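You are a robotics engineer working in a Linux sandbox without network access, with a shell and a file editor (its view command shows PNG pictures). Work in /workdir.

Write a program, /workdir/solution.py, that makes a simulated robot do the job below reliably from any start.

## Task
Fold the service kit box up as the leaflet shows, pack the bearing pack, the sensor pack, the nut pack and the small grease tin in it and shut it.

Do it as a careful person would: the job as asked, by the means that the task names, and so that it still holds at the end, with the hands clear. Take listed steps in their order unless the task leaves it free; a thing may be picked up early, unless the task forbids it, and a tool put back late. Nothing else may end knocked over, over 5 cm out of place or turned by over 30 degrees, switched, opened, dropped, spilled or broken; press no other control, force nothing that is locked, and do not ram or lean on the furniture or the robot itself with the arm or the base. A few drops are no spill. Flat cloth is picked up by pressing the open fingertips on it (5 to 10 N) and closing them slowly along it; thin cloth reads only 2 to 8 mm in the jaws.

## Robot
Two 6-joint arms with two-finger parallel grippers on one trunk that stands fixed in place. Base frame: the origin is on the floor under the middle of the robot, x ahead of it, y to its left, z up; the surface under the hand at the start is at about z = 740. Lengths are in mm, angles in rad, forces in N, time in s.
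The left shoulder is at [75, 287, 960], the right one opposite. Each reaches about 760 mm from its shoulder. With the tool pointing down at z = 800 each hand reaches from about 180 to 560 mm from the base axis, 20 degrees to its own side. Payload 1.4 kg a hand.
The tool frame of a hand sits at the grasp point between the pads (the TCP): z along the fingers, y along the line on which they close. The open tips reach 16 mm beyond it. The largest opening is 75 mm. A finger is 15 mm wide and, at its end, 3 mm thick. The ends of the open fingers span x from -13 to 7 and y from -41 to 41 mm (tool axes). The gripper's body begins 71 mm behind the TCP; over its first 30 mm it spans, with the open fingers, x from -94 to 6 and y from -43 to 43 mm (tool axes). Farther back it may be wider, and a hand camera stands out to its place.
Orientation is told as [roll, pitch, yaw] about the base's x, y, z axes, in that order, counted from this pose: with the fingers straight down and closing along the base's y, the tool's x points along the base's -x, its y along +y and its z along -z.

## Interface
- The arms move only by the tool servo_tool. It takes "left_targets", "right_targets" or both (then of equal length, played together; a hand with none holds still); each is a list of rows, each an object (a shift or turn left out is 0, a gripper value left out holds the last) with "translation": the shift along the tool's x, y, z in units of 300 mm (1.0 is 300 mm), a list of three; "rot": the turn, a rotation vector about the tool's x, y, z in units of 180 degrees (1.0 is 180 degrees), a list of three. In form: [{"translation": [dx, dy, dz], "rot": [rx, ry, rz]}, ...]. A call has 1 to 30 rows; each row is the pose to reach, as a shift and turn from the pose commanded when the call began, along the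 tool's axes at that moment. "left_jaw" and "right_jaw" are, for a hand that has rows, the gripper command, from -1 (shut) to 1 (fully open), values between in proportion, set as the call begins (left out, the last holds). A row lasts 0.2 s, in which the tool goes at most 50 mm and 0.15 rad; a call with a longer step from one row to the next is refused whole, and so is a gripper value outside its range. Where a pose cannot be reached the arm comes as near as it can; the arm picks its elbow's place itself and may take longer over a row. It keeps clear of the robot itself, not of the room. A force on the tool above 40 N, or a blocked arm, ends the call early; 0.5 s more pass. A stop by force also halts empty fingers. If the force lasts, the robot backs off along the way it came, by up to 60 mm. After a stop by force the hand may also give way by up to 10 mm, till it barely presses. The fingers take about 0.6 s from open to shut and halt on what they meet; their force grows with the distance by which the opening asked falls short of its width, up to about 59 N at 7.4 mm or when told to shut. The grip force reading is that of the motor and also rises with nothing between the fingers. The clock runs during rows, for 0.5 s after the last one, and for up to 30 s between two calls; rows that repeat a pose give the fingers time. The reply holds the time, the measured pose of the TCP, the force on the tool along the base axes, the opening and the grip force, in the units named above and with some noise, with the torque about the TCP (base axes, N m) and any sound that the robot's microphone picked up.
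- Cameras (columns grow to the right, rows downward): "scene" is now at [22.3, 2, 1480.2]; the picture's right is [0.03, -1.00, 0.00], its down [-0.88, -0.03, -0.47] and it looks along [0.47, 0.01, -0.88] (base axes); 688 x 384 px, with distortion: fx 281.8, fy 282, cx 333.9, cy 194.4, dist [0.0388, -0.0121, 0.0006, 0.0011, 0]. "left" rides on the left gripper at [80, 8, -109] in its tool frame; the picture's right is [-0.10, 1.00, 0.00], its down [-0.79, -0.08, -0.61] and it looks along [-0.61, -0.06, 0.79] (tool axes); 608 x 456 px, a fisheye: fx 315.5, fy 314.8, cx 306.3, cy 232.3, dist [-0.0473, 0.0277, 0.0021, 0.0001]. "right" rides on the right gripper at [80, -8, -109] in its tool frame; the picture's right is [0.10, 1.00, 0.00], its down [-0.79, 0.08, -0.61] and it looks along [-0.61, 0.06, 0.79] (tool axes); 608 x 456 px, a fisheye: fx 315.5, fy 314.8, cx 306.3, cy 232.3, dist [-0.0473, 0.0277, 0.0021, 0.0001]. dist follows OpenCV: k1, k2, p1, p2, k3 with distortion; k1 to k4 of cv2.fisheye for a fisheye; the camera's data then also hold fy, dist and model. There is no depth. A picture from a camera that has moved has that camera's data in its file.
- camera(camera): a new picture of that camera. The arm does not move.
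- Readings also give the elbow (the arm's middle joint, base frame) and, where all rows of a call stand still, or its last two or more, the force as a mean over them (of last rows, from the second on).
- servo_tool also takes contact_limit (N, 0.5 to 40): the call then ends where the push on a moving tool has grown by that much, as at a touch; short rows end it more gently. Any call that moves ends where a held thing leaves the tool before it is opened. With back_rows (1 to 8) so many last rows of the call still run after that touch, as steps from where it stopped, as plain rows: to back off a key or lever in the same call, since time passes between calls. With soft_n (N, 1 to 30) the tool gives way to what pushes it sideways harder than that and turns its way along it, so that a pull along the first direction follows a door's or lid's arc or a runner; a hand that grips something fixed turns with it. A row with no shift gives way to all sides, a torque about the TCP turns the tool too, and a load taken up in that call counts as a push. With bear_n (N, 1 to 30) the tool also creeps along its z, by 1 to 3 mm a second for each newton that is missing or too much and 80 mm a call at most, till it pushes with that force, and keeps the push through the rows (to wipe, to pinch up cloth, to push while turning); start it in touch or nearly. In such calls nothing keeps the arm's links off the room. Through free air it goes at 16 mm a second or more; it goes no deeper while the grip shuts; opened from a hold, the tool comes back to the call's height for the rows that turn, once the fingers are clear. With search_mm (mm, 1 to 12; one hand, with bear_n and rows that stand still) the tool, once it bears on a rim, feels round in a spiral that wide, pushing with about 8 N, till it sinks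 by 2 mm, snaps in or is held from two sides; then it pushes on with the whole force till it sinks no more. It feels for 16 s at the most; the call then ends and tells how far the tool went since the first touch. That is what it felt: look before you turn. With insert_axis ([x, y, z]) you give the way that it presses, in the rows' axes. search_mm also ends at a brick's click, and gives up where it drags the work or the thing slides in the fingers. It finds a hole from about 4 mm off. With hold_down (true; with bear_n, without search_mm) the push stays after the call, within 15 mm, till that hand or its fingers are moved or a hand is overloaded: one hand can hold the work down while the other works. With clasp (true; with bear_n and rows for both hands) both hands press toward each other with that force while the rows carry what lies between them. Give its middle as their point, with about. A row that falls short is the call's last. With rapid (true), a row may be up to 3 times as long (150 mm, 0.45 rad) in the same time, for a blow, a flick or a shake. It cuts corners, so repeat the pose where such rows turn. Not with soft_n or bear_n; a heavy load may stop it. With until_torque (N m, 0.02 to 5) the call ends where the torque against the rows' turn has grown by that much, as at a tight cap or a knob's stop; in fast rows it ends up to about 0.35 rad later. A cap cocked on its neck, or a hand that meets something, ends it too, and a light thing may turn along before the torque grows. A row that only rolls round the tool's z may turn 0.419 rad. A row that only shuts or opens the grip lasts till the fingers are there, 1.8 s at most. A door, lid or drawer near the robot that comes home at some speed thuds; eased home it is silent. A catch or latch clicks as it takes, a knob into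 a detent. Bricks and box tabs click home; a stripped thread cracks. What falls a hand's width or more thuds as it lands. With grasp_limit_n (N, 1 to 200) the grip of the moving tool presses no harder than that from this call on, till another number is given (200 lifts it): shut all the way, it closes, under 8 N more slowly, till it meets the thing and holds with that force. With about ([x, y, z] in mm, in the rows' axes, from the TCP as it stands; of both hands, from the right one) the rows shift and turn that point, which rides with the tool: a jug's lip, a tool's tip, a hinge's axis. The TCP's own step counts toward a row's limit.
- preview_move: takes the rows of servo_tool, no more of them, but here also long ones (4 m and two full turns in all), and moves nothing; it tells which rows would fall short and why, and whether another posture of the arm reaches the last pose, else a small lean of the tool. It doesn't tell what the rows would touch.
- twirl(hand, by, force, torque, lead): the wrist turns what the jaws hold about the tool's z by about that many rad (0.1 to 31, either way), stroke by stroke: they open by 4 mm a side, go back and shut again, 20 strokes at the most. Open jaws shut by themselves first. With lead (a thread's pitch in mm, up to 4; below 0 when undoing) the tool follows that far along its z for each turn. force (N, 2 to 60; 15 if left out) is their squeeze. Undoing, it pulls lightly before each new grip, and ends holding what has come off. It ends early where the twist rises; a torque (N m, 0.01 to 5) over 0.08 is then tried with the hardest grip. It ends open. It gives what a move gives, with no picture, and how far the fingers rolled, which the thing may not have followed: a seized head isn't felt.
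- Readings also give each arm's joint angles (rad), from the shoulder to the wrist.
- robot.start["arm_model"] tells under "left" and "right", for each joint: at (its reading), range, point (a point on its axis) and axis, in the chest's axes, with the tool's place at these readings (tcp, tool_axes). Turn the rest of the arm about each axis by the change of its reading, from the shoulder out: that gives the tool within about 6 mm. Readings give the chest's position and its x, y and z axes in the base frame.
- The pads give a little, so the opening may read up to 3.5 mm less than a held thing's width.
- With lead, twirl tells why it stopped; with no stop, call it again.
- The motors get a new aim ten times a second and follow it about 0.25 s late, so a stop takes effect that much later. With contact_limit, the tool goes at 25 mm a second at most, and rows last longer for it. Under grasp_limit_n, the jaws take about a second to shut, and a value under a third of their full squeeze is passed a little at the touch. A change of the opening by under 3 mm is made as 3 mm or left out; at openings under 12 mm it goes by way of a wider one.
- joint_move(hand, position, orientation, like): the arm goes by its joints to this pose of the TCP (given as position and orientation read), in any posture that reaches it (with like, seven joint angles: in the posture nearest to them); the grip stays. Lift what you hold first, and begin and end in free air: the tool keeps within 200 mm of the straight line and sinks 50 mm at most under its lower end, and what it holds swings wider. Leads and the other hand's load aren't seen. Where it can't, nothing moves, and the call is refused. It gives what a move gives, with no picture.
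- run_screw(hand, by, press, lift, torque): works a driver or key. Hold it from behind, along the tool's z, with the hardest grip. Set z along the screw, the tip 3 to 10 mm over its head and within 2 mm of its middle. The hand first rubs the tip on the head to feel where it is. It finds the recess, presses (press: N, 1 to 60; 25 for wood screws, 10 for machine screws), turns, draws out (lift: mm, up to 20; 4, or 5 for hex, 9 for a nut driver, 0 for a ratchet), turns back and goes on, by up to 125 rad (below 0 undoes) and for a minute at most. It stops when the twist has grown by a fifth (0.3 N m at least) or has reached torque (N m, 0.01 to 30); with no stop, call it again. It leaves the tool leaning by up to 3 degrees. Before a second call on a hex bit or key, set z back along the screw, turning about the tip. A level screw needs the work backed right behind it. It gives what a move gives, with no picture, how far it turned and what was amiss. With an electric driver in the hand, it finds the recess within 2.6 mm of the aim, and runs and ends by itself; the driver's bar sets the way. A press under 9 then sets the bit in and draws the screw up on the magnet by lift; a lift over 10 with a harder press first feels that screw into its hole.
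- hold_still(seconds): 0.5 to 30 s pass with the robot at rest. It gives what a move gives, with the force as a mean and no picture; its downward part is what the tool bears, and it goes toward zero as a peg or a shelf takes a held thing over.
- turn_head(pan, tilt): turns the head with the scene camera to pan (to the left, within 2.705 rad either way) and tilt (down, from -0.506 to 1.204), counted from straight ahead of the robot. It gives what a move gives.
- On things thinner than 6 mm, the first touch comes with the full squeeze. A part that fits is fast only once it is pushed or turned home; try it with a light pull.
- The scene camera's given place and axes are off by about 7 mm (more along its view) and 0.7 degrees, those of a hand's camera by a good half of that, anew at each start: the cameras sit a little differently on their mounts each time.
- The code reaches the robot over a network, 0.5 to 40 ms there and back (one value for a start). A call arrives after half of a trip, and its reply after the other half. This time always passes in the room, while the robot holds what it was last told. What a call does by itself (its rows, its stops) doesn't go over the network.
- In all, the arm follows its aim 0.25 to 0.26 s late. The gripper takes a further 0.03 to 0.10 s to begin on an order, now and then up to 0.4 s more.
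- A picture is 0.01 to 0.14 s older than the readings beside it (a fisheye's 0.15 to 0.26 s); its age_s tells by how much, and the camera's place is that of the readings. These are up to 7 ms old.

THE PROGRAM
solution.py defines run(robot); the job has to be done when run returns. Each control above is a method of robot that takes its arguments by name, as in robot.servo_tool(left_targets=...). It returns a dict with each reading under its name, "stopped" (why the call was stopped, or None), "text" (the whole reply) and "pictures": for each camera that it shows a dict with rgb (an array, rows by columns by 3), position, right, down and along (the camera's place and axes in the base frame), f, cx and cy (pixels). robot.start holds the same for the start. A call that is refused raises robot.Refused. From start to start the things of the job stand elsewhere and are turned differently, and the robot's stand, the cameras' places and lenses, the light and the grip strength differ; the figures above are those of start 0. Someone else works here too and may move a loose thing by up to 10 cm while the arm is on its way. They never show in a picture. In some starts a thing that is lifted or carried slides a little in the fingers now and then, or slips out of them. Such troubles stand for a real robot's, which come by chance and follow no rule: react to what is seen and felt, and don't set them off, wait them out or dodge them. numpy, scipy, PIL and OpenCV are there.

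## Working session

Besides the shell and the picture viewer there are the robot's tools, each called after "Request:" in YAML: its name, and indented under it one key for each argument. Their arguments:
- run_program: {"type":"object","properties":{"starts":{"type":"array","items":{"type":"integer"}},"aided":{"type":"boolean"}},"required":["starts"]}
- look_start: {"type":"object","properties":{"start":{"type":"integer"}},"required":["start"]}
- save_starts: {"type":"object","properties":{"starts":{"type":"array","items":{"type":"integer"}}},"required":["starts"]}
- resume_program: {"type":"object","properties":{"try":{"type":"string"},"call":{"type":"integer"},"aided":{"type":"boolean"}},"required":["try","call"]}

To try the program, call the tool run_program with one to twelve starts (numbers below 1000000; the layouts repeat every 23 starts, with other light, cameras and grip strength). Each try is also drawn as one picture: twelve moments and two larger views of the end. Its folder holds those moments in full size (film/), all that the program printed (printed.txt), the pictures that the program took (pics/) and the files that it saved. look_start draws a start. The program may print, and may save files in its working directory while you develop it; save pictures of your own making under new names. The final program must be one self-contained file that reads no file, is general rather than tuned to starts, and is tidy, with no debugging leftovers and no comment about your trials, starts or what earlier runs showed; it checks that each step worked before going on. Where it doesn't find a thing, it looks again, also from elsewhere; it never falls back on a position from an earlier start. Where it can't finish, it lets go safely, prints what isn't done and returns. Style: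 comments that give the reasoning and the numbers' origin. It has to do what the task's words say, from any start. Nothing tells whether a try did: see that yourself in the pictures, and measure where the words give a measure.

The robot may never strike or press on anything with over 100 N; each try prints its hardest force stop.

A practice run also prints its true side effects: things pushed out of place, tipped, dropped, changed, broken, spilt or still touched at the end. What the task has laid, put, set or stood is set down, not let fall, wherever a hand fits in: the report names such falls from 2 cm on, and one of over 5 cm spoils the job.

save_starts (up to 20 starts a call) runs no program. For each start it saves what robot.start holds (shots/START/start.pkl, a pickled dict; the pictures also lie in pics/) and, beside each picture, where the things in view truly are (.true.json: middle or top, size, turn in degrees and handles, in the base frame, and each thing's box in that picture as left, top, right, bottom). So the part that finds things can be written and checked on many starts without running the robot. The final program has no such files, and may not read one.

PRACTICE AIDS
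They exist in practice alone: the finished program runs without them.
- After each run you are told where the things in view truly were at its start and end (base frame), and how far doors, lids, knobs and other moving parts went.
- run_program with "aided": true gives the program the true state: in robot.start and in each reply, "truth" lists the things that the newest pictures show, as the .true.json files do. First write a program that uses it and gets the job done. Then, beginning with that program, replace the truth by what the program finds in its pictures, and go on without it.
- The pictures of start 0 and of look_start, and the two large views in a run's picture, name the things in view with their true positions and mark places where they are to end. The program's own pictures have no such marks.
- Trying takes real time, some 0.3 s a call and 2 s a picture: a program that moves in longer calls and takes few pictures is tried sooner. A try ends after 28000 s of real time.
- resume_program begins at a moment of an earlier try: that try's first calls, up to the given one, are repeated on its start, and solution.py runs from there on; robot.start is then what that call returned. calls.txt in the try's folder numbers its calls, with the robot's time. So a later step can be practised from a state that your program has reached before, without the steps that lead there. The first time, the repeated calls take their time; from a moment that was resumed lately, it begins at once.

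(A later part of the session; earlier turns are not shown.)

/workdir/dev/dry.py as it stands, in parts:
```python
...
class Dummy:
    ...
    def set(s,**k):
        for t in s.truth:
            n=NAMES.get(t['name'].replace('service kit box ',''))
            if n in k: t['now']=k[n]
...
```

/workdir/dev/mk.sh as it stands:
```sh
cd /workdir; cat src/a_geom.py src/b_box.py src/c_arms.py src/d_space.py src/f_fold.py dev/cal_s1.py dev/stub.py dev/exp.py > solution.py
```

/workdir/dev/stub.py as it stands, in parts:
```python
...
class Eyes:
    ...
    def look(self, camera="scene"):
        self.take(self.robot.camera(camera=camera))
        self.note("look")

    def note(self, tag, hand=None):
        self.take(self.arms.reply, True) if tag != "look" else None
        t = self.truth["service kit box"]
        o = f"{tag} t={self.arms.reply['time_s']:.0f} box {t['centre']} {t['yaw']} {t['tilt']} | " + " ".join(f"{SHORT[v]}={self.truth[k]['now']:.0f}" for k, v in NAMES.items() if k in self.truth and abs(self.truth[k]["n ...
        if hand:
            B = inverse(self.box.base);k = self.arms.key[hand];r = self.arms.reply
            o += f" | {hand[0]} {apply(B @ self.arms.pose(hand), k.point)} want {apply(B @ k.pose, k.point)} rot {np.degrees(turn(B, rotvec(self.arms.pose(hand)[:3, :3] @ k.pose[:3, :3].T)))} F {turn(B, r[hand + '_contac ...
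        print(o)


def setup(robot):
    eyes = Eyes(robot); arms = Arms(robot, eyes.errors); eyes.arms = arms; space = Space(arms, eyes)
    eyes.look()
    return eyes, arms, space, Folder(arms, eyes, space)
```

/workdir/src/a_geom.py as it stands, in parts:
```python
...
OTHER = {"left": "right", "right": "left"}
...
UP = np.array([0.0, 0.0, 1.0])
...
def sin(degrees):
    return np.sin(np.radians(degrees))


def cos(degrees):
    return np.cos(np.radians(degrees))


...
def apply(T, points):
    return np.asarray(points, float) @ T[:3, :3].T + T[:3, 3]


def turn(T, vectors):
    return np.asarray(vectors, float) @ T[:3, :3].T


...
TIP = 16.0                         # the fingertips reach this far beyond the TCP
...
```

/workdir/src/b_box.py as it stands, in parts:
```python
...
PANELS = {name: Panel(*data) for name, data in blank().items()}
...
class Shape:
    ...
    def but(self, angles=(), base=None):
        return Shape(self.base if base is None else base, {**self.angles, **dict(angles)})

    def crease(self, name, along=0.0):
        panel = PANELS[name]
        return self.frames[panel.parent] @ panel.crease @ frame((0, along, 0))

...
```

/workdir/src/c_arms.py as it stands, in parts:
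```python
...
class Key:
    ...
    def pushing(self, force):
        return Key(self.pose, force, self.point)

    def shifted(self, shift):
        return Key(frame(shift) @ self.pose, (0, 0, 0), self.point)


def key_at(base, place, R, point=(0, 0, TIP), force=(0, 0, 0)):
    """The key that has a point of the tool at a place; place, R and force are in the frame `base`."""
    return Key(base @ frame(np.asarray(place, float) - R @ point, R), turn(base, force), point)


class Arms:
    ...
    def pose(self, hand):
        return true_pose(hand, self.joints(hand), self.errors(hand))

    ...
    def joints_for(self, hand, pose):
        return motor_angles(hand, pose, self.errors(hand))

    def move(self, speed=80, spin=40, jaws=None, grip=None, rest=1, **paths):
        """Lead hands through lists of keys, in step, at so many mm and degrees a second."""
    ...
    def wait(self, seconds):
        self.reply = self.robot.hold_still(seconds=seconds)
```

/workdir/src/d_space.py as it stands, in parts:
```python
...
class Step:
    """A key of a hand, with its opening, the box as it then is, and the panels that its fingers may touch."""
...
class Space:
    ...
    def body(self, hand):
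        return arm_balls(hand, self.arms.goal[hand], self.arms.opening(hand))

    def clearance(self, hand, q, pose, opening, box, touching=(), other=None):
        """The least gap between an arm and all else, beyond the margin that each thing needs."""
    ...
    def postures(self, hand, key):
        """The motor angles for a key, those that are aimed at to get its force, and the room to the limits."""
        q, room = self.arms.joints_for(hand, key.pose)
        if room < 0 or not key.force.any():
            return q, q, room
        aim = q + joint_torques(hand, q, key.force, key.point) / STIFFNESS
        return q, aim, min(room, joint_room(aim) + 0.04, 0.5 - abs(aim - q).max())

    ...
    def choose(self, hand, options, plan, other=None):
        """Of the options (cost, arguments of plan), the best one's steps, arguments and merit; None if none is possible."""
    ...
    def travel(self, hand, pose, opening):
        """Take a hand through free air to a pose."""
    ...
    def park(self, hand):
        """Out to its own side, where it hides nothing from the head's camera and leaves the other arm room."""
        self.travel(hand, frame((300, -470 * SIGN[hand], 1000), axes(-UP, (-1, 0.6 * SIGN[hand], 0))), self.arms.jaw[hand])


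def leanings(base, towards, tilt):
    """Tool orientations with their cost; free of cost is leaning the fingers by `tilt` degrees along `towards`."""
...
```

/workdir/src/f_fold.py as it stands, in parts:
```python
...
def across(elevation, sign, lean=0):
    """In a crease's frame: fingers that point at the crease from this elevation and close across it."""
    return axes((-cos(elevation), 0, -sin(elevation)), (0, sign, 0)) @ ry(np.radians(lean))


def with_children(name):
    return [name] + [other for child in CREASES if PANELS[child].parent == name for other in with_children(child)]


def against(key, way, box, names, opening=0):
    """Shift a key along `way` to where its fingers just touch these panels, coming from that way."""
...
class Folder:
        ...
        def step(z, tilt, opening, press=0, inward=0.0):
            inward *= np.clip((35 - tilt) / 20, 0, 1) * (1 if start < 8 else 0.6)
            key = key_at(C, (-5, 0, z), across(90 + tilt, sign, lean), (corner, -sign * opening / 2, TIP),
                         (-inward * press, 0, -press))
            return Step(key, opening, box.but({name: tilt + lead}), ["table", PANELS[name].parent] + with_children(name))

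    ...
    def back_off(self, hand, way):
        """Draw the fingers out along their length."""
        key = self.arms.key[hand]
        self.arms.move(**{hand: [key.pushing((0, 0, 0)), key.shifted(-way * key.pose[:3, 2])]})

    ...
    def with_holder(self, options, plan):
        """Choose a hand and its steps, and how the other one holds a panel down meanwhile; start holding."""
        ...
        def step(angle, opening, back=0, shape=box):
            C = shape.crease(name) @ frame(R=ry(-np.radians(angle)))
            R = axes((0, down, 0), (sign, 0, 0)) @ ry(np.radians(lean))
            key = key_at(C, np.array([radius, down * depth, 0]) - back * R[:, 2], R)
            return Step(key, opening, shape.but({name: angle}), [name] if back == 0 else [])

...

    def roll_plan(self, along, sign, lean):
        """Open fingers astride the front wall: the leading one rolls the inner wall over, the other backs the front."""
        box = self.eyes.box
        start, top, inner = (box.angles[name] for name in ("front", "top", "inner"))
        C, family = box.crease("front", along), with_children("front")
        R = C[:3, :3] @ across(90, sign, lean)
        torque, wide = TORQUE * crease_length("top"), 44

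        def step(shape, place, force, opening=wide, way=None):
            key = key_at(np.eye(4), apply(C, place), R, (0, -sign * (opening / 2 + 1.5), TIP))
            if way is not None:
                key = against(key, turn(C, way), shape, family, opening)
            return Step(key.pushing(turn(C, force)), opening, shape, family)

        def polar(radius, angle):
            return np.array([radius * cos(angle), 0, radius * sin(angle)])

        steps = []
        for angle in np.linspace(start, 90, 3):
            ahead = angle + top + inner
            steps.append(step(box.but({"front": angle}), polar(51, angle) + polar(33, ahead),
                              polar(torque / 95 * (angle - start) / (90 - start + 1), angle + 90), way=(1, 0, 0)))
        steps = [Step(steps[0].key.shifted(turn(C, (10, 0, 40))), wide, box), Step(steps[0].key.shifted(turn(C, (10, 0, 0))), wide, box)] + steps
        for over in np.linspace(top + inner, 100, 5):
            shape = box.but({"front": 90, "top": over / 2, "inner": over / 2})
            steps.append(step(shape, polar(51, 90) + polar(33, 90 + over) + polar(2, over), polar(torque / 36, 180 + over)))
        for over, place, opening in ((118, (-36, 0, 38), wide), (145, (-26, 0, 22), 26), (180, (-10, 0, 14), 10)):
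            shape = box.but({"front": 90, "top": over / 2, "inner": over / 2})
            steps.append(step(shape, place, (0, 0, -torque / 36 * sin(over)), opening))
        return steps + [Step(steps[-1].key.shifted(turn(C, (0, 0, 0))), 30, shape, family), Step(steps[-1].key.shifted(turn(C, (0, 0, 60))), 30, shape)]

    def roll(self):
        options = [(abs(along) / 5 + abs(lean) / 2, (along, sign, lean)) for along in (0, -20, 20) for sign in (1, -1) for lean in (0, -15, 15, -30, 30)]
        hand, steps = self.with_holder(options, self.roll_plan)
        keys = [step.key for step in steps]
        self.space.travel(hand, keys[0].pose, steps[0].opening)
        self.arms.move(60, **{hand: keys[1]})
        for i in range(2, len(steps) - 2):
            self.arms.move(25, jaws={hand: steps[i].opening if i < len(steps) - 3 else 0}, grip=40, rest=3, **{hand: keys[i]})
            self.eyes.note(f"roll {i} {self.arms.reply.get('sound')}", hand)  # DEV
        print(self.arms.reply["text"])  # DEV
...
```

View /workdir/runs/039_start1/film.png

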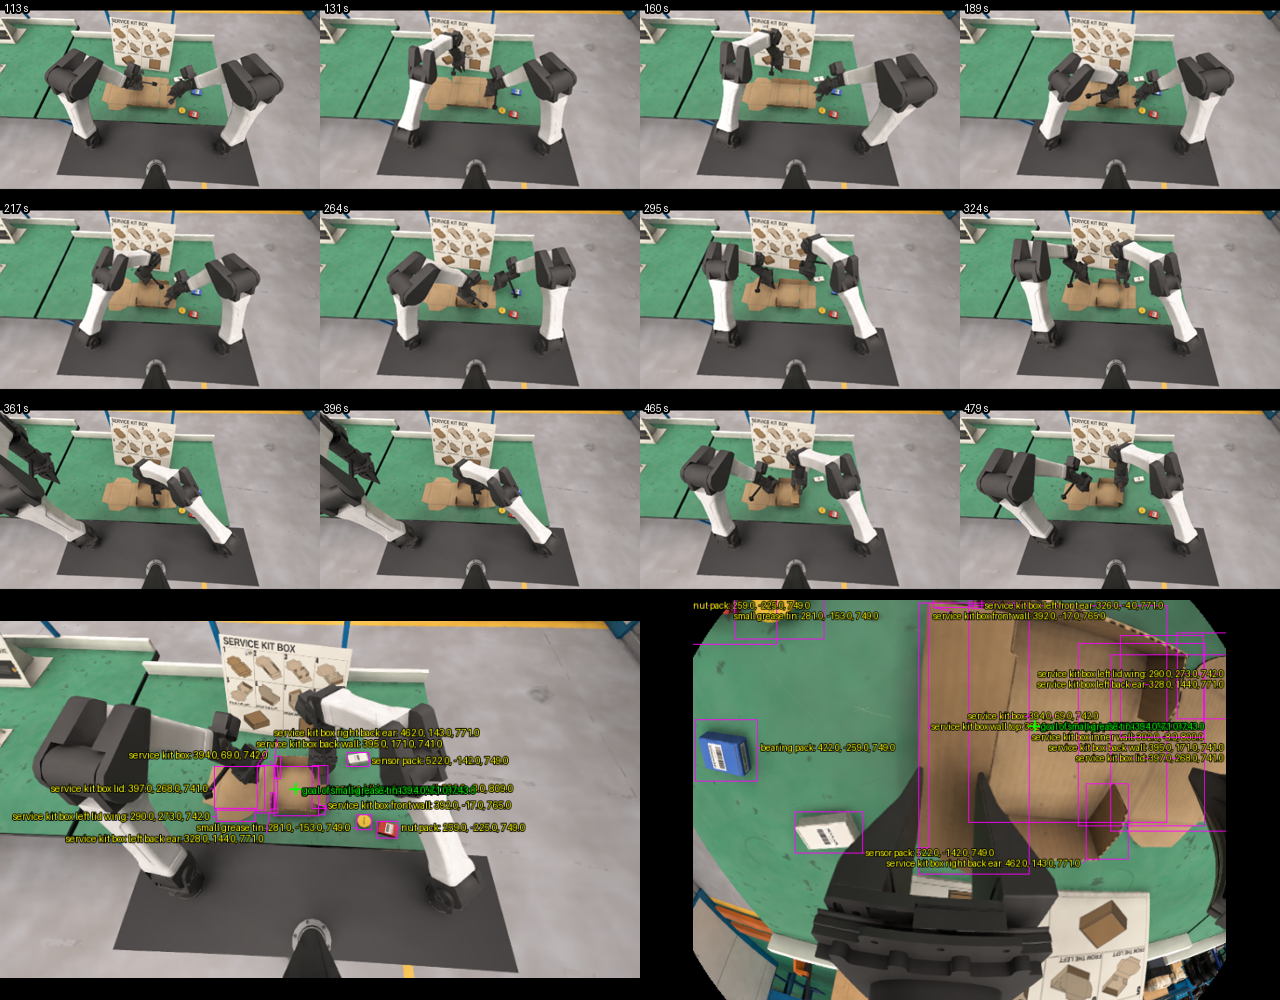

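```bash
cd /workdir && grep -n " 45[5-9]\.\| 46[0-9]\." runs/039_start1/calls.txt | cut -d: -f2 | tr '\n' ';'; cat > dev/exp.py <<'E'
def run(robot):
    eyes, arms, space, f = setup(robot)
    steps = f.roll_plan(0, 1, 0)
    for sign in (1, -1):
        steps = f.roll_plan(0, sign, 0)
        if arms.joints_for("right", steps[0].key.pose)[1] > 0: break
    hand, steps = f.with_holder([(0, (0, sign, 0))], f.roll_plan)
    keys = [step.key for step in steps]
    space.travel(hand, keys[0].pose, steps[0].opening)
    arms.move(60, **{hand: keys[1]})
    arms.move(25, **{hand: keys[2:9]}); eyes.note("8", hand)
    for F in (6, 10, 14, 18, 22, 26, 30):
        arms.move(25, rest=5, **{hand: keys[8].pushing((0, 0, -F))}); eyes.note(f"F{F}", hand)
E
sh dev/mk.sh; grep -n " 44[0-2]\." runs/039_start1/calls.txt
```

```text
134 456.8 s servo_tool;135 458.3 s servo_tool;136 460.0 s servo_tool;137 461.8 s servo_tool;138 463.5 s servo_tool;139 465.2 s servo_tool;140 466.7 s servo_tool;141 468.6 s servo_tool;126:126 441.4 s servo_tool
127:127 441.4 s camera
128:128 442.9 s servo_tool
```

Request:
resume_program:
  try: "039_start1"
  call: 127
  aided: true

```text
start 1: the program ran to its end; ended at 472 s after 14 calls; force stops 0; side effects: kit box is still touched; kit box inner is still touched; picture: runs/040_start1/film.png
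truly, at the start (base frame, mm): service kit box middle [389.0, 69.0, 741.0], turned -3.0 degrees; bearing pack middle [422.0, -259.0, 749.0], turned 171.0 degrees; service kit box inside top [389.0, 71.0, 743.0], turned -3.0 degrees; sensor pack middle [522.0, -142.0, 749.0], turned 13.0 degrees; nut pack middle [259.0, -225.0, 749.0], turned 166.0 degrees; small grease tin middle [281.0, -153.0, 749.0], turned -7.0 degrees; service kit box left side middle [272.0, 75.0, 741.0], turned to 0.0 degrees (shut 90.0, open 0.0); service kit box left front ear middle [267.0, -28.0, 741.0], turned to -0.0 degrees (shut 90.0, open 0.0); service kit box left back ear middle [277.0, 176.0, 741.0], turned to 0.0 degrees (shut 90.0, open 0.0); service kit box front wall middle [384.0, -33.0, 741.0], turned to -0.0 degrees (shut 90.0, open 0.0); service kit box wall top middle [383.0, -62.0, 741.0], turned to -0.0 degrees (shut 90.0, open 0.0); service kit box back wall middle [394.0, 171.0, 741.0], turned to -0.0 degrees (shut 90.0, open 0.0); service kit box inner wall middle [382.0, -90.0, 741.0], turned to -0.0 degrees (shut 90.0, open 0.0); service kit box left lid wing middle [292.0, 276.0, 741.0], turned to 0.0 degrees (shut 90.0, open 0.0); service kit box right side middle [506.0, 64.0, 741.0], turned to 0.0 degrees (shut 90.0, open 0.0); service kit box right front ear middle [501.0, -39.0, 741.0], turned to -0.0 degrees (shut 90.0, open 0.0)
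truly, at the end (base frame, mm): service kit box middle [394.0, 69.0, 741.0], turned -1.0 degrees; bearing pack middle [422.0, -259.0, 749.0], turned 171.0 degrees; service kit box inside top [394.0, 71.0, 743.0], turned -1.0 degrees; sensor pack middle [522.0, -142.0, 749.0], turned 13.0 degrees; nut pack middle [259.0, -225.0, 749.0], turned 166.0 degrees; small grease tin middle [281.0, -153.0, 749.0], turned -7.0 degrees; service kit box inner wall middle [393.0, 10.0, 778.0], turned to 113.6 degrees (shut 90.0, open 0.0); service kit box wall top middle [392.0, -7.0, 796.0], turned to 31.3 degrees (shut 90.0, open 0.0); service kit box front wall middle [392.0, -8.0, 767.0], turned to 89.3 degrees (shut 90.0, open 0.0); service kit box back wall middle [395.0, 171.0, 741.0], turned to 0.0 degrees (shut 90.0, open 0.0); service kit box left front ear middle [328.0, -4.0, 769.0], turned to 89.5 degrees (shut 90.0, open 0.0); service kit box left back ear middle [330.0, 144.0, 769.0], turned to 87.7 degrees (shut 90.0, open 0.0); service kit box right front ear middle [457.0, -6.0, 769.0], turned to 89.5 degrees (shut 90.0, open 0.0); service kit box right back ear middle [460.0, 143.0, 769.0], turned to 86.9 degrees (shut 90.0, open 0.0); service kit box left side middle [300.0, 70.0, 767.0], turned to 85.1 degrees (shut 90.0, open 0.0); service kit box right side middle [487.0, 67.0, 767.0], turned to 85.1 degrees (shut 90.0, open 0.0)
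truly, parts that move: service kit box left side turns from 90 (shut) to 0 (open) degrees: 0 at the start, 0 to 85.1 on the way, 85.1 at the end; service kit box left front ear turns from 90 (shut) to 0 (open) degrees: -0 at the start, -0 to 100.2 on the way, 89.5 at the end; service kit box left back ear turns from 90 (shut) to 0 (open) degrees: 0 at the start, 0 to 87.7 on the way, 87.7 at the end; service kit box front wall turns from 90 (shut) to 0 (open) degrees: -0 at the start, -0.1 to 92 on the way, 89.3 at the end; service kit box wall top turns from 90 (shut) to 0 (open) degrees: -0 at the start, -1.8 to 31.3 on the way, 31.3 at the end; service kit box back wall turns from 90 (shut) to 0 (open) degrees: -0 at the start, -0 to 2.7 on the way, 0 at the end; service kit box inner wall turns from 90 (shut) to 0 (open) degrees: -0 at the start, -0 to 113.6 on the way, 113.6 at the end; service kit box left lid wing turns from 90 (shut) to 0 (open) degrees: 0 at the start, 0 to 0 on the way, 0 at the end
look t=441 box [394.0, 69.0, 742.0] -1.0 0 | fe-=87 fe+=84 be-=88 be+=87 f=42 i=27
holder left (0, 35) [ 0.2 -0.4 -0.9] [-0.8 -0.7  0.1] worker [ 0.  0. -1.] [-1.  0.  0.] 31.36865890984417
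8 t=460 box [394.0, 69.0, 741.0] -1.0 0 | s-=80 s+=79 fe-=100 fe+=99 be-=88 be+=87 f=92 t=13 i=77 | r [ -1.1 -38.7  58.5] want [ -0.  -44.2  59. ] rot [0.7 0.1 0.1] F [-1.  -0.8  4.6] w 44.5 0.1
F6 t=462 box [394.0, 69.0, 741.0] -1.0 0 | s-=80 s+=79 fe-=99 fe+=98 be-=88 be+=87 f=92 t=13 i=78 | r [ -0.6 -39.9  57.9] want [ -0.  -44.2  59. ] rot [0.4 0.  0. ] F [-0.5 -0.2  3.2] w 44.5 0.1
F10 t=463 box [394.0, 69.0, 741.0] -1.0 0 | s-=80 s+=79 fe-=98 fe+=98 be-=88 be+=87 f=92 t=12 i=82 | r [ -0.4 -41.   55.5] want [ -0.  -44.2  59. ] rot [ 0.1 -0.1  0. ] F [1.2 1.6 6. ] w 44.6 0.3
F14 t=465 box [394.0, 69.0, 741.0] -1.0 0 | s-=80 s+=80 fe-=97 fe+=97 be-=88 be+=87 f=92 t=11 i=87 | r [ -0.9 -42.1  53.1] want [ -0.  -44.2  59. ] rot [-0.2  0.1 -0. ] F [-0.4  0.5  8.7] w 44.6 0.8
F18 t=467 box [394.0, 69.0, 741.0] -1.0 0 | s-=81 s+=81 fe-=96 fe+=96 be-=88 be+=87 f=91 t=10 i=92 | r [ -1.7 -42.7  49.9] want [ -0.  -44.2  59. ] rot [-0.3 -0.1  0.1] F [ 0.1  1.5 11.7] w 44.6 1.0
F22 t=468 box [394.0, 69.0, 741.0] -1.0 0 | s-=83 s+=82 fe-=90 fe+=90 be-=88 be+=87 f=90 t=14 i=110 | r [ -2.2 -47.7  39.5] want [ -0.  -44.2  59. ] rot [-2.  -0.2  0. ] F [ 1.3  1.9 13. ] w 44.6 1.1
F26 t=470 box [394.0, 69.0, 741.0] -1.0 0 | s-=84 s+=84 fe-=90 fe+=90 be-=88 be+=87 f=90 t=20 i=112 | r [ -2.1 -50.4  34.6] want [ -0.  -44.2  59. ] rot [-2.7 -0.3  0.1] F [ 1.2  1.2 16.2] w 44.6 1.1
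F30 t=472 box [394.0, 69.0, 741.0] -1.0 0 | s-=85 s+=85 fe-=90 fe+=90 be-=88 be+=87 f=89 t=31 i=114 | r [ -4.4 -48.1  20.4] want [ -0.  -44.2  59. ] rot [-2.9 -0.4  0.3] F [ 0.4  4.2 13.5] w 45.0 1.8
```

```bash
cd /workdir && tail -2 runs/040_start1/calls.txt; python3 - <<'E'
s=open('dev/exp.py').read()
s+='''    C = eyes.box.crease("front"); R = keys[8].pose[:3, :3]
    def at(y, z, F=0): return key_at(np.eye(4), apply(eyes.box.base, (0, y, z)), R, force=(0, 0, -F))
    arms.move(25, rest=5, **{hand: at(-70, 24, 12)}); eyes.note("a", hand)
    arms.move(25, jaws={hand: 25}, grip=40, rest=5, **{hand: at(-70, 20, 6)}); eyes.note("b", hand)
    r = arms.move(25, jaws={hand: 0}, grip=20, rest=8, **{hand: at(-73, 20, 3)}); eyes.note("c", hand); print(set(arms.reply))
    for F in (10, 20, 30):
        arms.move(25, rest=5, **{hand: at(-73, 20, F)}); eyes.note(f"F{F} {[(k, v) for k, v in arms.reply.items() if 'sound' in k or 'hear' in k]}", hand)
    arms.move(25, jaws={hand: 0}, grip=50, rest=8, **{hand: at(-73, 15, 3)}); eyes.note("d", hand); print(set(arms.reply))
    arms.move(25, jaws={hand: 30}, rest=8, **{hand: at(-73, 15, 0)}); eyes.note("e", hand)
'''
open('dev/exp.py','w').write(s)
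E
sh dev/mk.sh
```

```text
140 470.1 s servo_tool
141 471.8 s servo_tool
```

Request:
resume_program:
  try: "039_start1"
  call: 127
  aided: true

```text
start 1: the program ran to its end; ended at 491 s after 22 calls; force stops 0; side effects: kit box is still touched; kit box front is still touched; kit box inner is still touched; picture: runs/041_start1/film.png
truly, at the start (base frame, mm): service kit box middle [389.0, 69.0, 741.0], turned -3.0 degrees; bearing pack middle [422.0, -259.0, 749.0], turned 171.0 degrees; service kit box inside top [389.0, 71.0, 743.0], turned -3.0 degrees; sensor pack middle [522.0, -142.0, 749.0], turned 13.0 degrees; nut pack middle [259.0, -225.0, 749.0], turned 166.0 degrees; small grease tin middle [281.0, -153.0, 749.0], turned -7.0 degrees; service kit box left side middle [272.0, 75.0, 741.0], turned to 0.0 degrees (shut 90.0, open 0.0); service kit box left front ear middle [267.0, -28.0, 741.0], turned to -0.0 degrees (shut 90.0, open 0.0); service kit box left back ear middle [277.0, 176.0, 741.0], turned to 0.0 degrees (shut 90.0, open 0.0); service kit box front wall middle [384.0, -33.0, 741.0], turned to -0.0 degrees (shut 90.0, open 0.0); service kit box wall top middle [383.0, -62.0, 741.0], turned to -0.0 degrees (shut 90.0, open 0.0); service kit box back wall middle [394.0, 171.0, 741.0], turned to -0.0 degrees (shut 90.0, open 0.0); service kit box inner wall middle [382.0, -90.0, 741.0], turned to -0.0 degrees (shut 90.0, open 0.0); service kit box left lid wing middle [292.0, 276.0, 741.0], turned to 0.0 degrees (shut 90.0, open 0.0); service kit box right side middle [506.0, 64.0, 741.0], turned to 0.0 degrees (shut 90.0, open 0.0); service kit box right front ear middle [501.0, -39.0, 741.0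], turned to -0.0 degrees (shut 90.0, open 0.0)
truly, at the end (base frame, mm): service kit box middle [394.0, 68.0, 742.0], turned -1.0 degrees; bearing pack middle [422.0, -259.0, 749.0], turned 171.0 degrees; service kit box inside top [394.0, 70.0, 743.0], turned -1.0 degrees; sensor pack middle [522.0, -142.0, 749.0], turned 13.0 degrees; nut pack middle [259.0, -225.0, 749.0], turned 166.0 degrees; small grease tin middle [281.0, -153.0, 749.0], turned -7.0 degrees; service kit box front wall middle [393.0, -9.0, 768.0], turned to 90.0 degrees (shut 90.0, open 0.0); service kit box inner wall middle [393.0, 8.0, 779.0], turned to 127.6 degrees (shut 90.0, open 0.0); service kit box wall top middle [393.0, -7.0, 796.0], turned to 17.6 degrees (shut 90.0, open 0.0); service kit box left front ear middle [329.0, -4.0, 769.0], turned to 89.6 degrees (shut 90.0, open 0.0); service kit box back wall middle [395.0, 170.0, 741.0], turned to 0.2 degrees (shut 90.0, open 0.0); service kit box left back ear middle [330.0, 143.0, 769.0], turned to 87.7 degrees (shut 90.0, open 0.0); service kit box right front ear middle [457.0, -6.0, 769.0], turned to 89.6 degrees (shut 90.0, open 0.0); service kit box right back ear middle [459.0, 142.0, 769.0], turned to 86.9 degrees (shut 90.0, open 0.0); service kit box left side middle [301.0, 69.0, 767.0], turned to 86.5 degrees (shut 90.0, open 0.0); service kit box right side middle [487.0, 67.0, 767.0], turned to 86.5 degrees (shut 90.0, open 0.0)
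truly, parts that move: service kit box left side turns from 90 (shut) to 0 (open) degrees: 0 at the start, 0 to 86.5 on the way, 86.5 at the end; service kit box left front ear turns from 90 (shut) to 0 (open) degrees: -0 at the start, -0 to 101.8 on the way, 89.6 at the end; service kit box left back ear turns from 90 (shut) to 0 (open) degrees: 0 at the start, 0 to 87.7 on the way, 87.7 at the end; service kit box front wall turns from 90 (shut) to 0 (open) degrees: -0 at the start, -0 to 92.2 on the way, 90 at the end; service kit box wall top turns from 90 (shut) to 0 (open) degrees: -0 at the start, -0 to 22.7 on the way, 17.6 at the end; service kit box back wall turns from 90 (shut) to 0 (open) degrees: -0 at the start, -0 to 0.2 on the way, 0.2 at the end; service kit box inner wall turns from 90 (shut) to 0 (open) degrees: -0 at the start, -0 to 127.6 on the way, 127.6 at the end; service kit box left lid wing turns from 90 (shut) to 0 (open) degrees: 0 at the start, 0 to 0 on the way, 0 at the end
 s-=85 s+=85 fe-=90 fe+=90 be-=88 be+=87 f=90 t=22 i=118 | r [ -6.4 -65.4   1.6] want [ -0. -70.  24.] rot [0.5 0.7 0.4] F [0.9 3.8 4.7] w 44.8 1.6
b t=477 box [394.0, 68.0, 741.0] -1.0 0 | s-=85 s+=85 fe-=90 fe+=90 be-=88 be+=87 f=90 t=18 i=121 | r [ -6.  -61.8   2.3] want [ -0. -70.  20.] rot [1.5 0.7 0.2] F [-1.3  2.3 -1.2] w 35.8 35.4
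c t=479 box [394.0, 68.0, 741.0] -1.0 0 | s-=86 s+=86 fe-=90 fe+=90 be-=88 be+=87 f=90 t=17 i=123 | r [ -5.6 -62.3   3.7] want [ -0. -73.  20.] rot [1.6 0.3 0.3] F [ 1.3  5.1 -4.3] w 35.7 16.6
{'right_mean force', 'chest position', 'left_opening', 'right_elbow', 'left_joint angles', 'left_position', 'right_orientation', 'chest axes', 'head pan, tilt', 'left_elbow', 'time_s', 'right_torque', 'left_mean force', 'truth', 'right_gripper_force', 'right_contact_force', 'pictures', "right joints allow a turn about the tool's z of", 'stopped', 'left_torque', 'left_orientation', 'text', 'right_position', 'right_opening', 'right_joint angles', 'left_gripper_force', 'left_contact_force'}
F10 [] t=481 box [394.0, 68.0, 741.0] -1.0 0 | s-=86 s+=86 fe-=90 fe+=90 be-=88 be+=87 f=90 t=16 i=124 | r [ -6.  -62.4   2.3] want [ -0. -73.  20.] rot [1.9 0.1 0.3] F [ 0.9  5.8 -0.7] w 35.5 15.5
F20 [] t=483 box [394.0, 68.0, 741.0] -1.0 0 | s-=86 s+=86 fe-=90 fe+=90 be-=88 be+=87 f=90 t=16 i=124 | r [ -7.2 -62.7  -0.1] want [ -0. -73.  20.] rot [1.6 0.3 0.3] F [ 2.3  5.6 10.2] w 35.5 15.0
F30 [] t=485 box [394.0, 68.0, 741.0] -1.0 0 | s-=86 s+=86 fe-=90 fe+=90 be-=88 be+=87 f=90 t=16 i=124 | r [ -7.9 -63.   -2.7] want [ -0. -73.  20.] rot [1.6 0.3 0.4] F [-0.2  4.  17.8] w 35.4 17.5
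d t=489 box [394.0, 68.0, 742.0] -1.0 0 | s-=86 s+=86 fe-=90 fe+=90 be-=88 be+=87 f=90 t=17 i=127 | r [ -5.9 -63.9   2.3] want [ -0. -73.  15.] rot [2.  0.4 0.2] F [-1.9  2.  -2.9] w 32.6 42.0
{'right_mean force', 'chest position', 'left_opening', 'right_elbow', 'left_joint angles', 'left_position', 'right_orientation', 'chest axes', 'head pan, tilt', 'left_elbow', 'time_s', 'right_torque', 'left_mean force', 'truth', 'right_gripper_force', 'right_contact_force', 'pictures', "right joints allow a turn about the tool's z of", 'stopped', 'left_torque', 'left_orientation', 'text', 'right_position', 'right_opening', 'right_joint angles', 'left_gripper_force', 'left_contact_force'}
e t=491 box [394.0, 68.0, 742.0] -1.0 0 | s-=86 s+=86 fe-=90 fe+=90 be-=88 be+=87 f=90 t=18 i=128 | r [ -5.3 -64.1   3.5] want [ -0. -73.  15.] rot [1.9 0.5 0.2] F [-1.7  2.3 -5.6] w 32.3 27.7
```

```bash
cd /workdir && python3 - <<'E'
s=open('src/f_fold.py').read()
s=s[:s.index("    def roll_plan(")]+'''    def roll_plan(self, along, sign, lean):
        """Open fingers astride the front wall: the leading one rolls the inner wall over, the other backs the front."""
        box = self.eyes.box
        start, top, inner = (box.angles[name] for name in ("front", "top", "inner"))
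        C, family = box.crease("front", along), with_children("front")
        height, wide = PANELS["front"].length, 52

        def polar(radius, angle):
            return np.array([radius * cos(angle), 0, radius * sin(angle)])

        def on_wall(front, top, over):
            """The spot on the inner wall that the leading fingertip keeps to."""
            return polar(height, front) + polar(PANELS["top"].length, front + top) + polar(34, front + over) + polar(1.5, front + over - 90)

        def step(front, top, over, force, tilt=36, opening=wide):
            key = key_at(C, on_wall(front, top, over), across(90 - tilt, sign, lean), (0, -sign * opening / 2, TIP), force)
            return Step(key, opening, box.but({"front": front, "top": top, "inner": over - top}), family)

        steps = []
        for angle in np.linspace(start, 90, 3):
            steps.append(step(angle, top, top + inner, polar(2.2 * (angle - start) / (90 - start + 1), angle + 90)))
            steps[-1].key = against(steps[-1].key, C[:3, 0], steps[-1].box, family, wide).pushing(steps[-1].key.force)
        steps = [Step(steps[0].key.shifted(turn(C, shift)), wide, box) for shift in ((30, 0, 40), (10, 0, 0))] + steps
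        steps += [step(90, 12, over, polar(3.5, 180 + over)) for over in np.linspace(top + inner, 90, 4)[1:]]
        backing = np.array([1.5, 0, 22])
        for top, over, press in ((12, 100, 12), (15, 120, 16), (25, 140, 14), (45, 160, 12), (69, 178, 12)):
            line = on_wall(90, top, over) - backing
            tilt = np.clip(np.degrees(np.arctan2(line[2], -line[0])) - (over - 100) / 10, -5, 36)
            steps.append(step(90, top, over, (0, 0, -press), tilt, np.linalg.norm(line)))
        done = steps[-1].box.but({"top": 90, "inner": 90})
        return steps + [Step(steps[-1].key.shifted(turn(C, (0, 0, up))), 30, done, family) for up in (3, 60)]

    def roll(self):
        options = [(abs(along) / 5 + abs(lean) / 2, (along, sign, lean)) for along in (0, -20, 20) for sign in (1, -1) for lean in (0, -15, 15, -30, 30)]
        hand, steps = self.with_holder(options, self.roll_plan)
        keys = [step.key for step in steps]
        self.space.travel(hand, keys[0].pose, steps[0].opening)
        self.arms.move(60, **{hand: keys[1]})
        self.arms.move(25, **{hand: keys[2:8]})
        self.eyes.note("level", hand)  # DEV
        for i in range(8, len(steps) - 2):
            self.arms.move(25, jaws={hand: max(steps[i].opening - (0, 4, 7, 8, 10)[i - 8], 0)}, grip=200, rest=5, **{hand: keys[i]})
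            self.eyes.note(f"roll {i} {[(k, v) for k, v in self.arms.reply.items() if 'sound' in k or 'hear' in k]}", hand)  # DEV
        self.arms.wait(5)
        self.eyes.note("waited", hand)  # DEV
        self.arms.move(jaws={hand: 30}, rest=3, **{hand: keys[-2]})
        self.arms.move(**{hand: keys[-1]})
        self.back_off(OTHER[hand], 55)
'''
open('src/f_fold.py','w').write(s)
s=open('dev/stub.py').read()
s=s.replace('''t={self.arms.reply['time_s']:.0f} box {t['centre']} {t['yaw']} {t['tilt']} | "''','''{self.arms.reply['time_s']:.0f}s {t['centre'][0]:.0f},{t['centre'][1]:.0f},{t['yaw']:.0f},{t['tilt']}| "''')
open('dev/stub.py','w').write(s)
E
cat > dev/exp.py <<'E'
def run(robot):
    eyes, arms, space, f = setup(robot)
    f.roll(); eyes.look()
E
sh dev/mk.sh; cd dev; cat > t.py <<'E'
from dry import *
d=Dummy();eyes,arms,space,f=setup(d);t=time.time()
d.set(**{'side-':80,'side+':80,"back ear-":88, "back ear+":88, "front ear-":88, "front ear+":81,"front":42,"inner":27});eyes.look();space.park("left")
f.roll();print(time.time()-t)
E
python3 t.py | sed 's/|.*want//' | cut -c1-100
```

```text
look 0s 389,69,-3,0| 
look 0s 389,69,-3,0| s-=80 s+=80 fe-=88 fe+=81 be-=88 f=42 i=27
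holder left (0, 102) [ 0.2 -0.4 -0.9] [-0.7  0.6 -0.5] worker [-0.  -0.1 -1. ] [-1.   0.1  0. ] 32.3
level 20s 389,69,-3,0 [ -0.  -41.2  60.7] rot [-3.9  1.3 -0.5] F [ 0.2 -0.8 -0.3] w 52.0 0.1
roll 8 [] 22s 389,69,-3,0 [  0.  -41.4  54.7] rot [-12.7   4.   -0.8] F [ 0.2 -0.8 -0.3] w 48.160749
roll 9 [] 24s 389,69,-3,0 [  0.  -44.6  43.4] rot [-15.9   5.2   0.1] F [ 0.2 -0.8 -0.3] w 34.919598
roll 10 [] 26s 389,69,-3,0 [  0.  -50.7  33.6] rot [-11.5   3.8   0.4] F [ 0.2 -0.8 -0.3] w 22.19309
roll 11 [] 28s 389,69,-3,0 [  0.  -58.7  25.9] rot [-6.3  2.2  0.2] F [ 0.2 -0.8 -0.3] w 11.52471425
roll 12 [] 30s 389,69,-3,0 [  0.  -67.5  21. ] rot [-4.5  1.6 -0. ] F [ 0.2 -0.8 -0.3] w 0.877140665
waited 35s 389,69,-3,0 [  0.  -67.5  21. ] rot [-4.5  1.6 -0. ] F [ 0.2 -0.8 -0.3] w 0.8771406656303
0.6290757656097412
```

Request:
resume_program:
  try: "039_start1"
  call: 127
  aided: true

```text
start 1: the program ran to its end; ended at 481 s after 16 calls; force stops 0; side effects: none; picture: runs/042_start1/film.png
truly, at the start (base frame, mm): service kit box middle [389.0, 69.0, 741.0], turned -3.0 degrees; bearing pack middle [422.0, -259.0, 749.0], turned 171.0 degrees; service kit box inside top [389.0, 71.0, 743.0], turned -3.0 degrees; sensor pack middle [522.0, -142.0, 749.0], turned 13.0 degrees; nut pack middle [259.0, -225.0, 749.0], turned 166.0 degrees; small grease tin middle [281.0, -153.0, 749.0], turned -7.0 degrees; service kit box left side middle [272.0, 75.0, 741.0], turned to 0.0 degrees (shut 90.0, open 0.0); service kit box left front ear middle [267.0, -28.0, 741.0], turned to -0.0 degrees (shut 90.0, open 0.0); service kit box left back ear middle [277.0, 176.0, 741.0], turned to 0.0 degrees (shut 90.0, open 0.0); service kit box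 front wall middle [384.0, -33.0, 741.0], turned to -0.0 degrees (shut 90.0, open 0.0); service kit box wall top middle [383.0, -62.0, 741.0], turned to -0.0 degrees (shut 90.0, open 0.0); service kit box back wall middle [394.0, 171.0, 741.0], turned to -0.0 degrees (shut 90.0, open 0.0); service kit box inner wall middle [382.0, -90.0, 741.0], turned to -0.0 degrees (shut 90.0, open 0.0); service kit box left lid wing middle [292.0, 276.0, 741.0], turned to 0.0 degrees (shut 90.0, open 0.0); service kit box right side middle [506.0, 64.0, 741.0], turned to 0.0 degrees (shut 90.0, open 0.0); service kit box right front ear middle [501.0, -39.0, 741.0], turned to -0.0 degrees (shut 90.0, open 0.0)
truly, at the end (base frame, mm): service kit box middle [394.0, 69.0, 742.0], turned -1.0 degrees; bearing pack middle [422.0, -259.0, 749.0], turned 171.0 degrees; service kit box inside top [394.0, 71.0, 743.0], turned -1.0 degrees; sensor pack middle [522.0, -142.0, 749.0], turned 13.0 degrees; nut pack middle [259.0, -225.0, 749.0], turned 166.0 degrees; small grease tin middle [281.0, -153.0, 749.0], turned -7.0 degrees; service kit box inner wall middle [392.0, -17.0, 799.0], turned to 71.8 degrees (shut 90.0, open 0.0); service kit box left back ear middle [328.0, 144.0, 771.0], turned to 87.7 degrees (shut 90.0, open 0.0); service kit box wall top middle [392.0, -39.0, 785.0], turned to 31.0 degrees (shut 90.0, open 0.0); service kit box back wall middle [395.0, 171.0, 742.0], turned to 0.0 degrees (shut 90.0, open 0.0); service kit box front wall middle [392.0, -23.0, 762.0], turned to 52.1 degrees (shut 90.0, open 0.0); service kit box right back ear middle [462.0, 143.0, 771.0], turned to 86.9 degrees (shut 90.0, open 0.0); service kit box left front ear middle [326.0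, -4.0, 771.0], turned to 87.8 degrees (shut 90.0, open 0.0); service kit box right front ear middle [459.0, -8.0, 771.0], turned to 83.5 degrees (shut 90.0, open 0.0); service kit box left side middle [298.0, 71.0, 767.0], turned to 81.1 degrees (shut 90.0, open 0.0); service kit box right side middle [489.0, 68.0, 767.0], turned to 80.7 degrees (shut 90.0, open 0.0)
truly, parts that move: service kit box left side turns from 90 (shut) to 0 (open) degrees: 0 at the start, 0 to 87.7 on the way, 81.1 at the end; service kit box left front ear turns from 90 (shut) to 0 (open) degrees: -0 at the start, -0 to 91.1 on the way, 87.8 at the end; service kit box left back ear turns from 90 (shut) to 0 (open) degrees: 0 at the start, 0 to 87.7 on the way, 87.7 at the end; service kit box front wall turns from 90 (shut) to 0 (open) degrees: -0 at the start, -0 to 90.6 on the way, 52.1 at the end; service kit box wall top turns from 90 (shut) to 0 (open) degrees: -0 at the start, -0 to 57.1 on the way, 31 at the end; service kit box back wall turns from 90 (shut) to 0 (open) degrees: -0 at the start, -0 to -0 on the way, 0 at the end; service kit box inner wall turns from 90 (shut) to 0 (open) degrees: -0 at the start, -0 to 123.3 on the way, 71.8 at the end; service kit box left lid wing turns from 90 (shut) to 0 (open) degrees: 0 at the start, 0 to 0 on the way, 0 at the end
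look 441s 394,69,-1,0| fe-=87 fe+=84 be-=88 be+=87 f=42 i=27
holder left (0, 35) [ 0.2 -0.4 -0.9] [-0.8 -0.7  0.1] worker [-0.  -0.1 -1. ] [-1.  0.  0.] 32.440635738286915
level 460s 394,69,-1,0| s-=80 s+=79 fe-=91 fe+=91 be-=88 be+=87 f=90 t=12 i=63 | r [  1.5 -36.9  68.4] want [ -0.  -41.2  60.7] rot [ 0.8 -0.3  0. ] F [0.4 0.  3.1] w 52.2 1.4
roll 8 [] 462s 394,69,-1,0| s-=80 s+=80 fe-=89 fe+=89 be-=88 be+=87 f=86 t=10 i=93 | r [  0.  -43.4  50.4] want [ -0.  -41.4  54.7] rot [-1.4 -0.2 -0.3] F [0.3 2.1 8.9] w 48.6 3.1
roll 9 [] 464s 394,69,-1,0| s-=83 s+=83 fe-=90 fe+=90 be-=88 be+=87 f=90 t=14 i=111 | r [ -1.8 -48.8  39.3] want [ -0.  -44.6  43.4] rot [-1.5  0.6 -0.2] F [-0.6  1.6 12.1] w 35.2 3.6
roll 10 [] 465s 394,69,-1,0| s-=84 s+=84 fe-=90 fe+=90 be-=88 be+=87 f=90 t=22 i=116 | r [ -1.2 -51.3  35.8] want [ -0.  -50.7  33.6] rot [-0.6 -0.2 -0.2] F [-0.3  0.8 11.5] w 23.8 24.0
roll 11 [] 467s 394,69,-1,0| s-=86 s+=86 fe-=90 fe+=90 be-=88 be+=87 f=90 t=39 i=120 | r [ -0.  -57.9  32. ] want [  0.  -58.7  25.9] rot [ 0.5 -0.   0.2] F [ 2.1  1.  11.8] w 15.0 44.5
roll 12 [] 469s 394,69,-1,0| s-=88 s+=88 fe-=90 fe+=90 be-=88 be+=87 f=91 t=56 i=123 | r [  0.1 -65.4  28.7] want [ -0.  -67.5  21. ] rot [ 1.  -0.2 -0.3] F [-1.8 -1.5 11.3] w 8.6 59.6
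waited 475s 394,69,-1,0| s-=88 s+=88 fe-=90 fe+=90 be-=88 be+=87 f=91 t=57 i=122 | r [  0.1 -65.4  28.6] want [ -0.  -67.5  21. ] rot [ 1.  -0.2 -0.3] F [-0.9 -2.4 11.6] w 8.6 60.2
look 480s 394,69,-1,0| s-=81 s+=81 fe-=88 fe+=84 be-=88 be+=87 f=52 t=31 i=72
```

```bash
cd /workdir && tail -9 runs/042_start1/calls.txt | tr '\n' ';'; cat > dev/exp.py <<'E'
def odd(r): return [(k, v) for k, v in r.items() if not k.startswith(("left", "right", "chest", "head", "time", "truth", "pict", "text", "stopped"))]
def run(robot):
    eyes, arms, space, f = setup(robot)
    options = [(0, (0, sign, 0)) for sign in (1, -1)]
    hand, steps = f.with_holder(options, f.roll_plan)
    keys = [step.key for step in steps]
    space.travel(hand, keys[0].pose, steps[0].opening)
    arms.move(60, **{hand: keys[1]})
    arms.move(25, **{hand: keys[2:8]})
    for i in range(8, len(steps) - 2):
        arms.move(25, jaws={hand: max(steps[i].opening - (0, 4, 7, 8, 10)[i - 8], 0)}, grip=200, rest=5, **{hand: keys[i]})
    eyes.note("squeezed", hand)
    eyes.box = steps[-1].box
    f.back_off("left", 55)
    def plan(x, R):
        key = key_at(np.eye(4), apply(eyes.box.base, (x, -70.5, 58)), R, force=(0, 0, -20))
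        return [Step(key.shifted(40 * UP), 0, eyes.box), Step(key, 0, eyes.box, ["top", "inner", "front", "front ear+", "front ear-"])]
    st, a, m = space.choose("left", [(c, (x, R)) for x in (-70, -50, 50, 70) for c, R in leanings(np.eye(4), (0, -1, 0), 30)], plan, space.body("right"))
    print(a[0], a[1].round(2).tolist(), m)
    space.travel("left", st[0].key.pose, 0)
    k = st[1].key
    arms.move(30, left=k.pushing((0, 0, -2)), rest=3); eyes.note("touch", "left")
    for F, g in ((15, 200), (25, 200), (34, 200), (34, 30), (34, 15), (38, 8)):
        arms.move(30, left=k.pushing((0, 0, -F)), rest=3)
        if g < 200: arms.move(jaws={"right": 0}, grip=g, rest=6, right=arms.key["right"])
        eyes.note(f"F{F} g{g} {odd(arms.reply)} {arms.reply['right_gripper_force']}", "left")
E
sh dev/mk.sh; cd dev; cat > t.py <<'E'
from dry import *
d=Dummy()
d.set(**{'side-':80,'side+':80,"back ear-":88, "back ear+":88, "front ear-":88, "front ear+":81,"front":42,"inner":27})
run(d)
E
python3 t.py | sed 's/|.*want//' | cut -c1-100 | head -6
```

```text
135 463.5 s servo_tool;136 465.4 s servo_tool;137 467.4 s servo_tool;138 469.3 s servo_tool;139 474.8 s hold_still;140 476.5 s servo_tool;141 478.0 s servo_tool;142 480.5 s servo_tool;143 480.5 s camera;look 0s 389,69,-3,0| s-=80 s+=80 fe-=88 fe+=81 be-=88 f=42 i=27
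holder left (0, 102) [ 0.2 -0.4 -0.9] [-0.7  0.6 -0.5] worker [-0.  -0.1 -1. ] [-1.   0.1  0. ] 32.3
squeezed 26s 389,69,-3,0 [  0.  -67.5  21. ] rot [-4.5  1.6 -0. ] F [ 0.2 -0.8 -0.3] w 0.87714066563Traceback (most recent call last):
  File "/workdir/dev/t.py", line 4, in <module>
    run(d)
    ~~~^^^
  File "<string>", line 969, in run
TypeError: cannot unpack non-iterable NoneType object
```

```bash
cd /workdir && sed -i 's/options = \[(0, (0, sign, 0)) for sign in (1, -1)\]/options = [(0, (al, sign, 0)) for sign in (1, -1) for al in (50,)]; print(apply(inverse(eyes.box.base), eyes.box.crease("front", 50)[:3, 3]))/' dev/exp.py && sh dev/mk.sh; cd dev; python3 t.py 2>&1| sed 's/|.*want//' | cut -c1-100 | head -7
```

```text
look 0s 389,69,-3,0| s-=80 s+=80 fe-=88 fe+=81 be-=88 f=42 i=27
[ 50.  -76.6   1.5]
Traceback (most recent call last):
  File "/workdir/dev/t.py", line 4, in <module>
    run(d)
    ~~~^^^
  File "<string>", line 956, in run
```

```bash
cd /workdir/dev && cat > t2.py <<'E'
from dry import *
d=Dummy()
d.set(**{'side-':80,'side+':80,"back ear-":88, "back ear+":88, "front ear-":88, "front ear+":81,"front":42,"inner":27})
eyes,arms,space,f=setup(d)
hand="right"
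for al in (0,25,50,-50):
  for sign in (1,-1):
    for lean in (0,-15,15):
        st=f.roll_plan(al,sign,lean)
        rooms=[space.postures(hand,s.key)[2] for s in st]
        if min(rooms)<-.5: continue
        cl=[space.clearance(hand,space.postures(hand,s.key)[0],s.key.pose,s.opening,s.box,s.touching) for s in st]
        print(al,sign,lean,f"{min(rooms):.2f}@{np.argmin(rooms)}",np.round(cl))
E
python3 t2.py
```

```text
look 0s 389,69,-3,0| s-=80 s+=80 fe-=88 fe+=81 be-=88 f=42 i=27
0 1 15 -0.41@0 [34.  7. 35. 37. 41. 29. 22. 19. 16. 13.  9.  4. -1.  9. 38.]
0 -1 0 0.33@9 [35.  7. 38. 45. 39. 30. 24. 21. 18. 15. 12. 10.  7. 11. 38.]
0 -1 -15 0.30@9 [28.  7. 27. 29. 31. 31. 30. 24. 20. 18. 19. 20. 15. 17. 38.]
0 -1 15 -0.02@14 [34.  7. 35. 37. 35. 23. 16. 13. 10.  7.  3. -1. -4.  3. 37.]
25 1 15 -0.45@0 [34.  7. 35. 37. 26. 13.  8.  5.  3.  3.  3.  4.  3.  6. 32.]
25 -1 0 0.33@14 [35.  7. 38. 40. 24. 13.  7.  3.  0. -2. -3. -6. -7.  0. 31.]
25 -1 -15 0.30@9 [34.  7. 37. 41. 26. 13.  8.  5.  3.  1. -0. -3. -2.  1. 32.]
25 -1 15 -0.40@14 [34.  7. 35. 37. 24. 11.  4.  1. -2. -4. -5. -7. -7.  1. 30.]
50 1 15 -0.48@0 [34.  7. 35. 37. 22.  7.  1. -2. -4. -5. -5. -6. -5.  0. 26.]
50 -1 0 0.17@14 [35.  7. 38. 36. 22.  8.  2. -1. -4. -5. -5. -6. -8.  1. 25.]
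50 -1 -15 0.31@9 [34.  7. 37. 37. 22.  7.  1. -2. -4. -5. -5. -7. -7.  0. 26.]
-50 1 15 -0.29@0 [-6. -2. -2.  7.  8.  9.  8.  5.  2.  1.  1.  0. -3.  1.  9.]
-50 -1 0 0.34@9 [17.  6.  7. 11. 14. 13.  8.  5.  2.  1.  1. -0. -3.  7. 26.]
-50 -1 -15 0.28@9 [-17. -23. -23. -22. -20. -19. -19. -19. -18. -18. -17. -16. -16. -16.  -2.]
-50 -1 15 0.24@14 [34.  7. 35. 37. 29. 14.  7.  5.  2.  0.  0. -0. -3.  7. 27.]
```

```bash
cd /workdir && sed -i 's/C, family = box.crease("front", along), with_children("front")/C, family = box.crease("front", along), with_children("front") + ["front ear+", "front ear-"]/; s/steps\[-1\].box, family, wide)/steps[-1].box, family[:3], wide)/' src/f_fold.py && sed -i 's/for al in (50,)/for al in (40,)/' dev/exp.py && sh dev/mk.sh; cd dev; python3 t.py 2>&1| sed 's/|.*want//' | cut -c1-100 | head -7
```

```text
look 0s 389,69,-3,0| s-=80 s+=80 fe-=88 fe+=81 be-=88 f=42 i=27
[ 50.  -76.6   1.5]
holder left (0, 102) [ 0.2 -0.4 -0.9] [-0.7  0.6 -0.5] worker [-0.  -0.1 -1. ] [-1.   0.1  0. ] 29.4
squeezed 26s 389,69,-3,0 [ 40.  -67.5  21. ] rot [-4.4  2.1 -0. ] F [ 0.2 -0.8 -0.3] w 0.87714066563
Traceback (most recent call last):
  File "/workdir/dev/t.py", line 4, in <module>
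    run(d)
```

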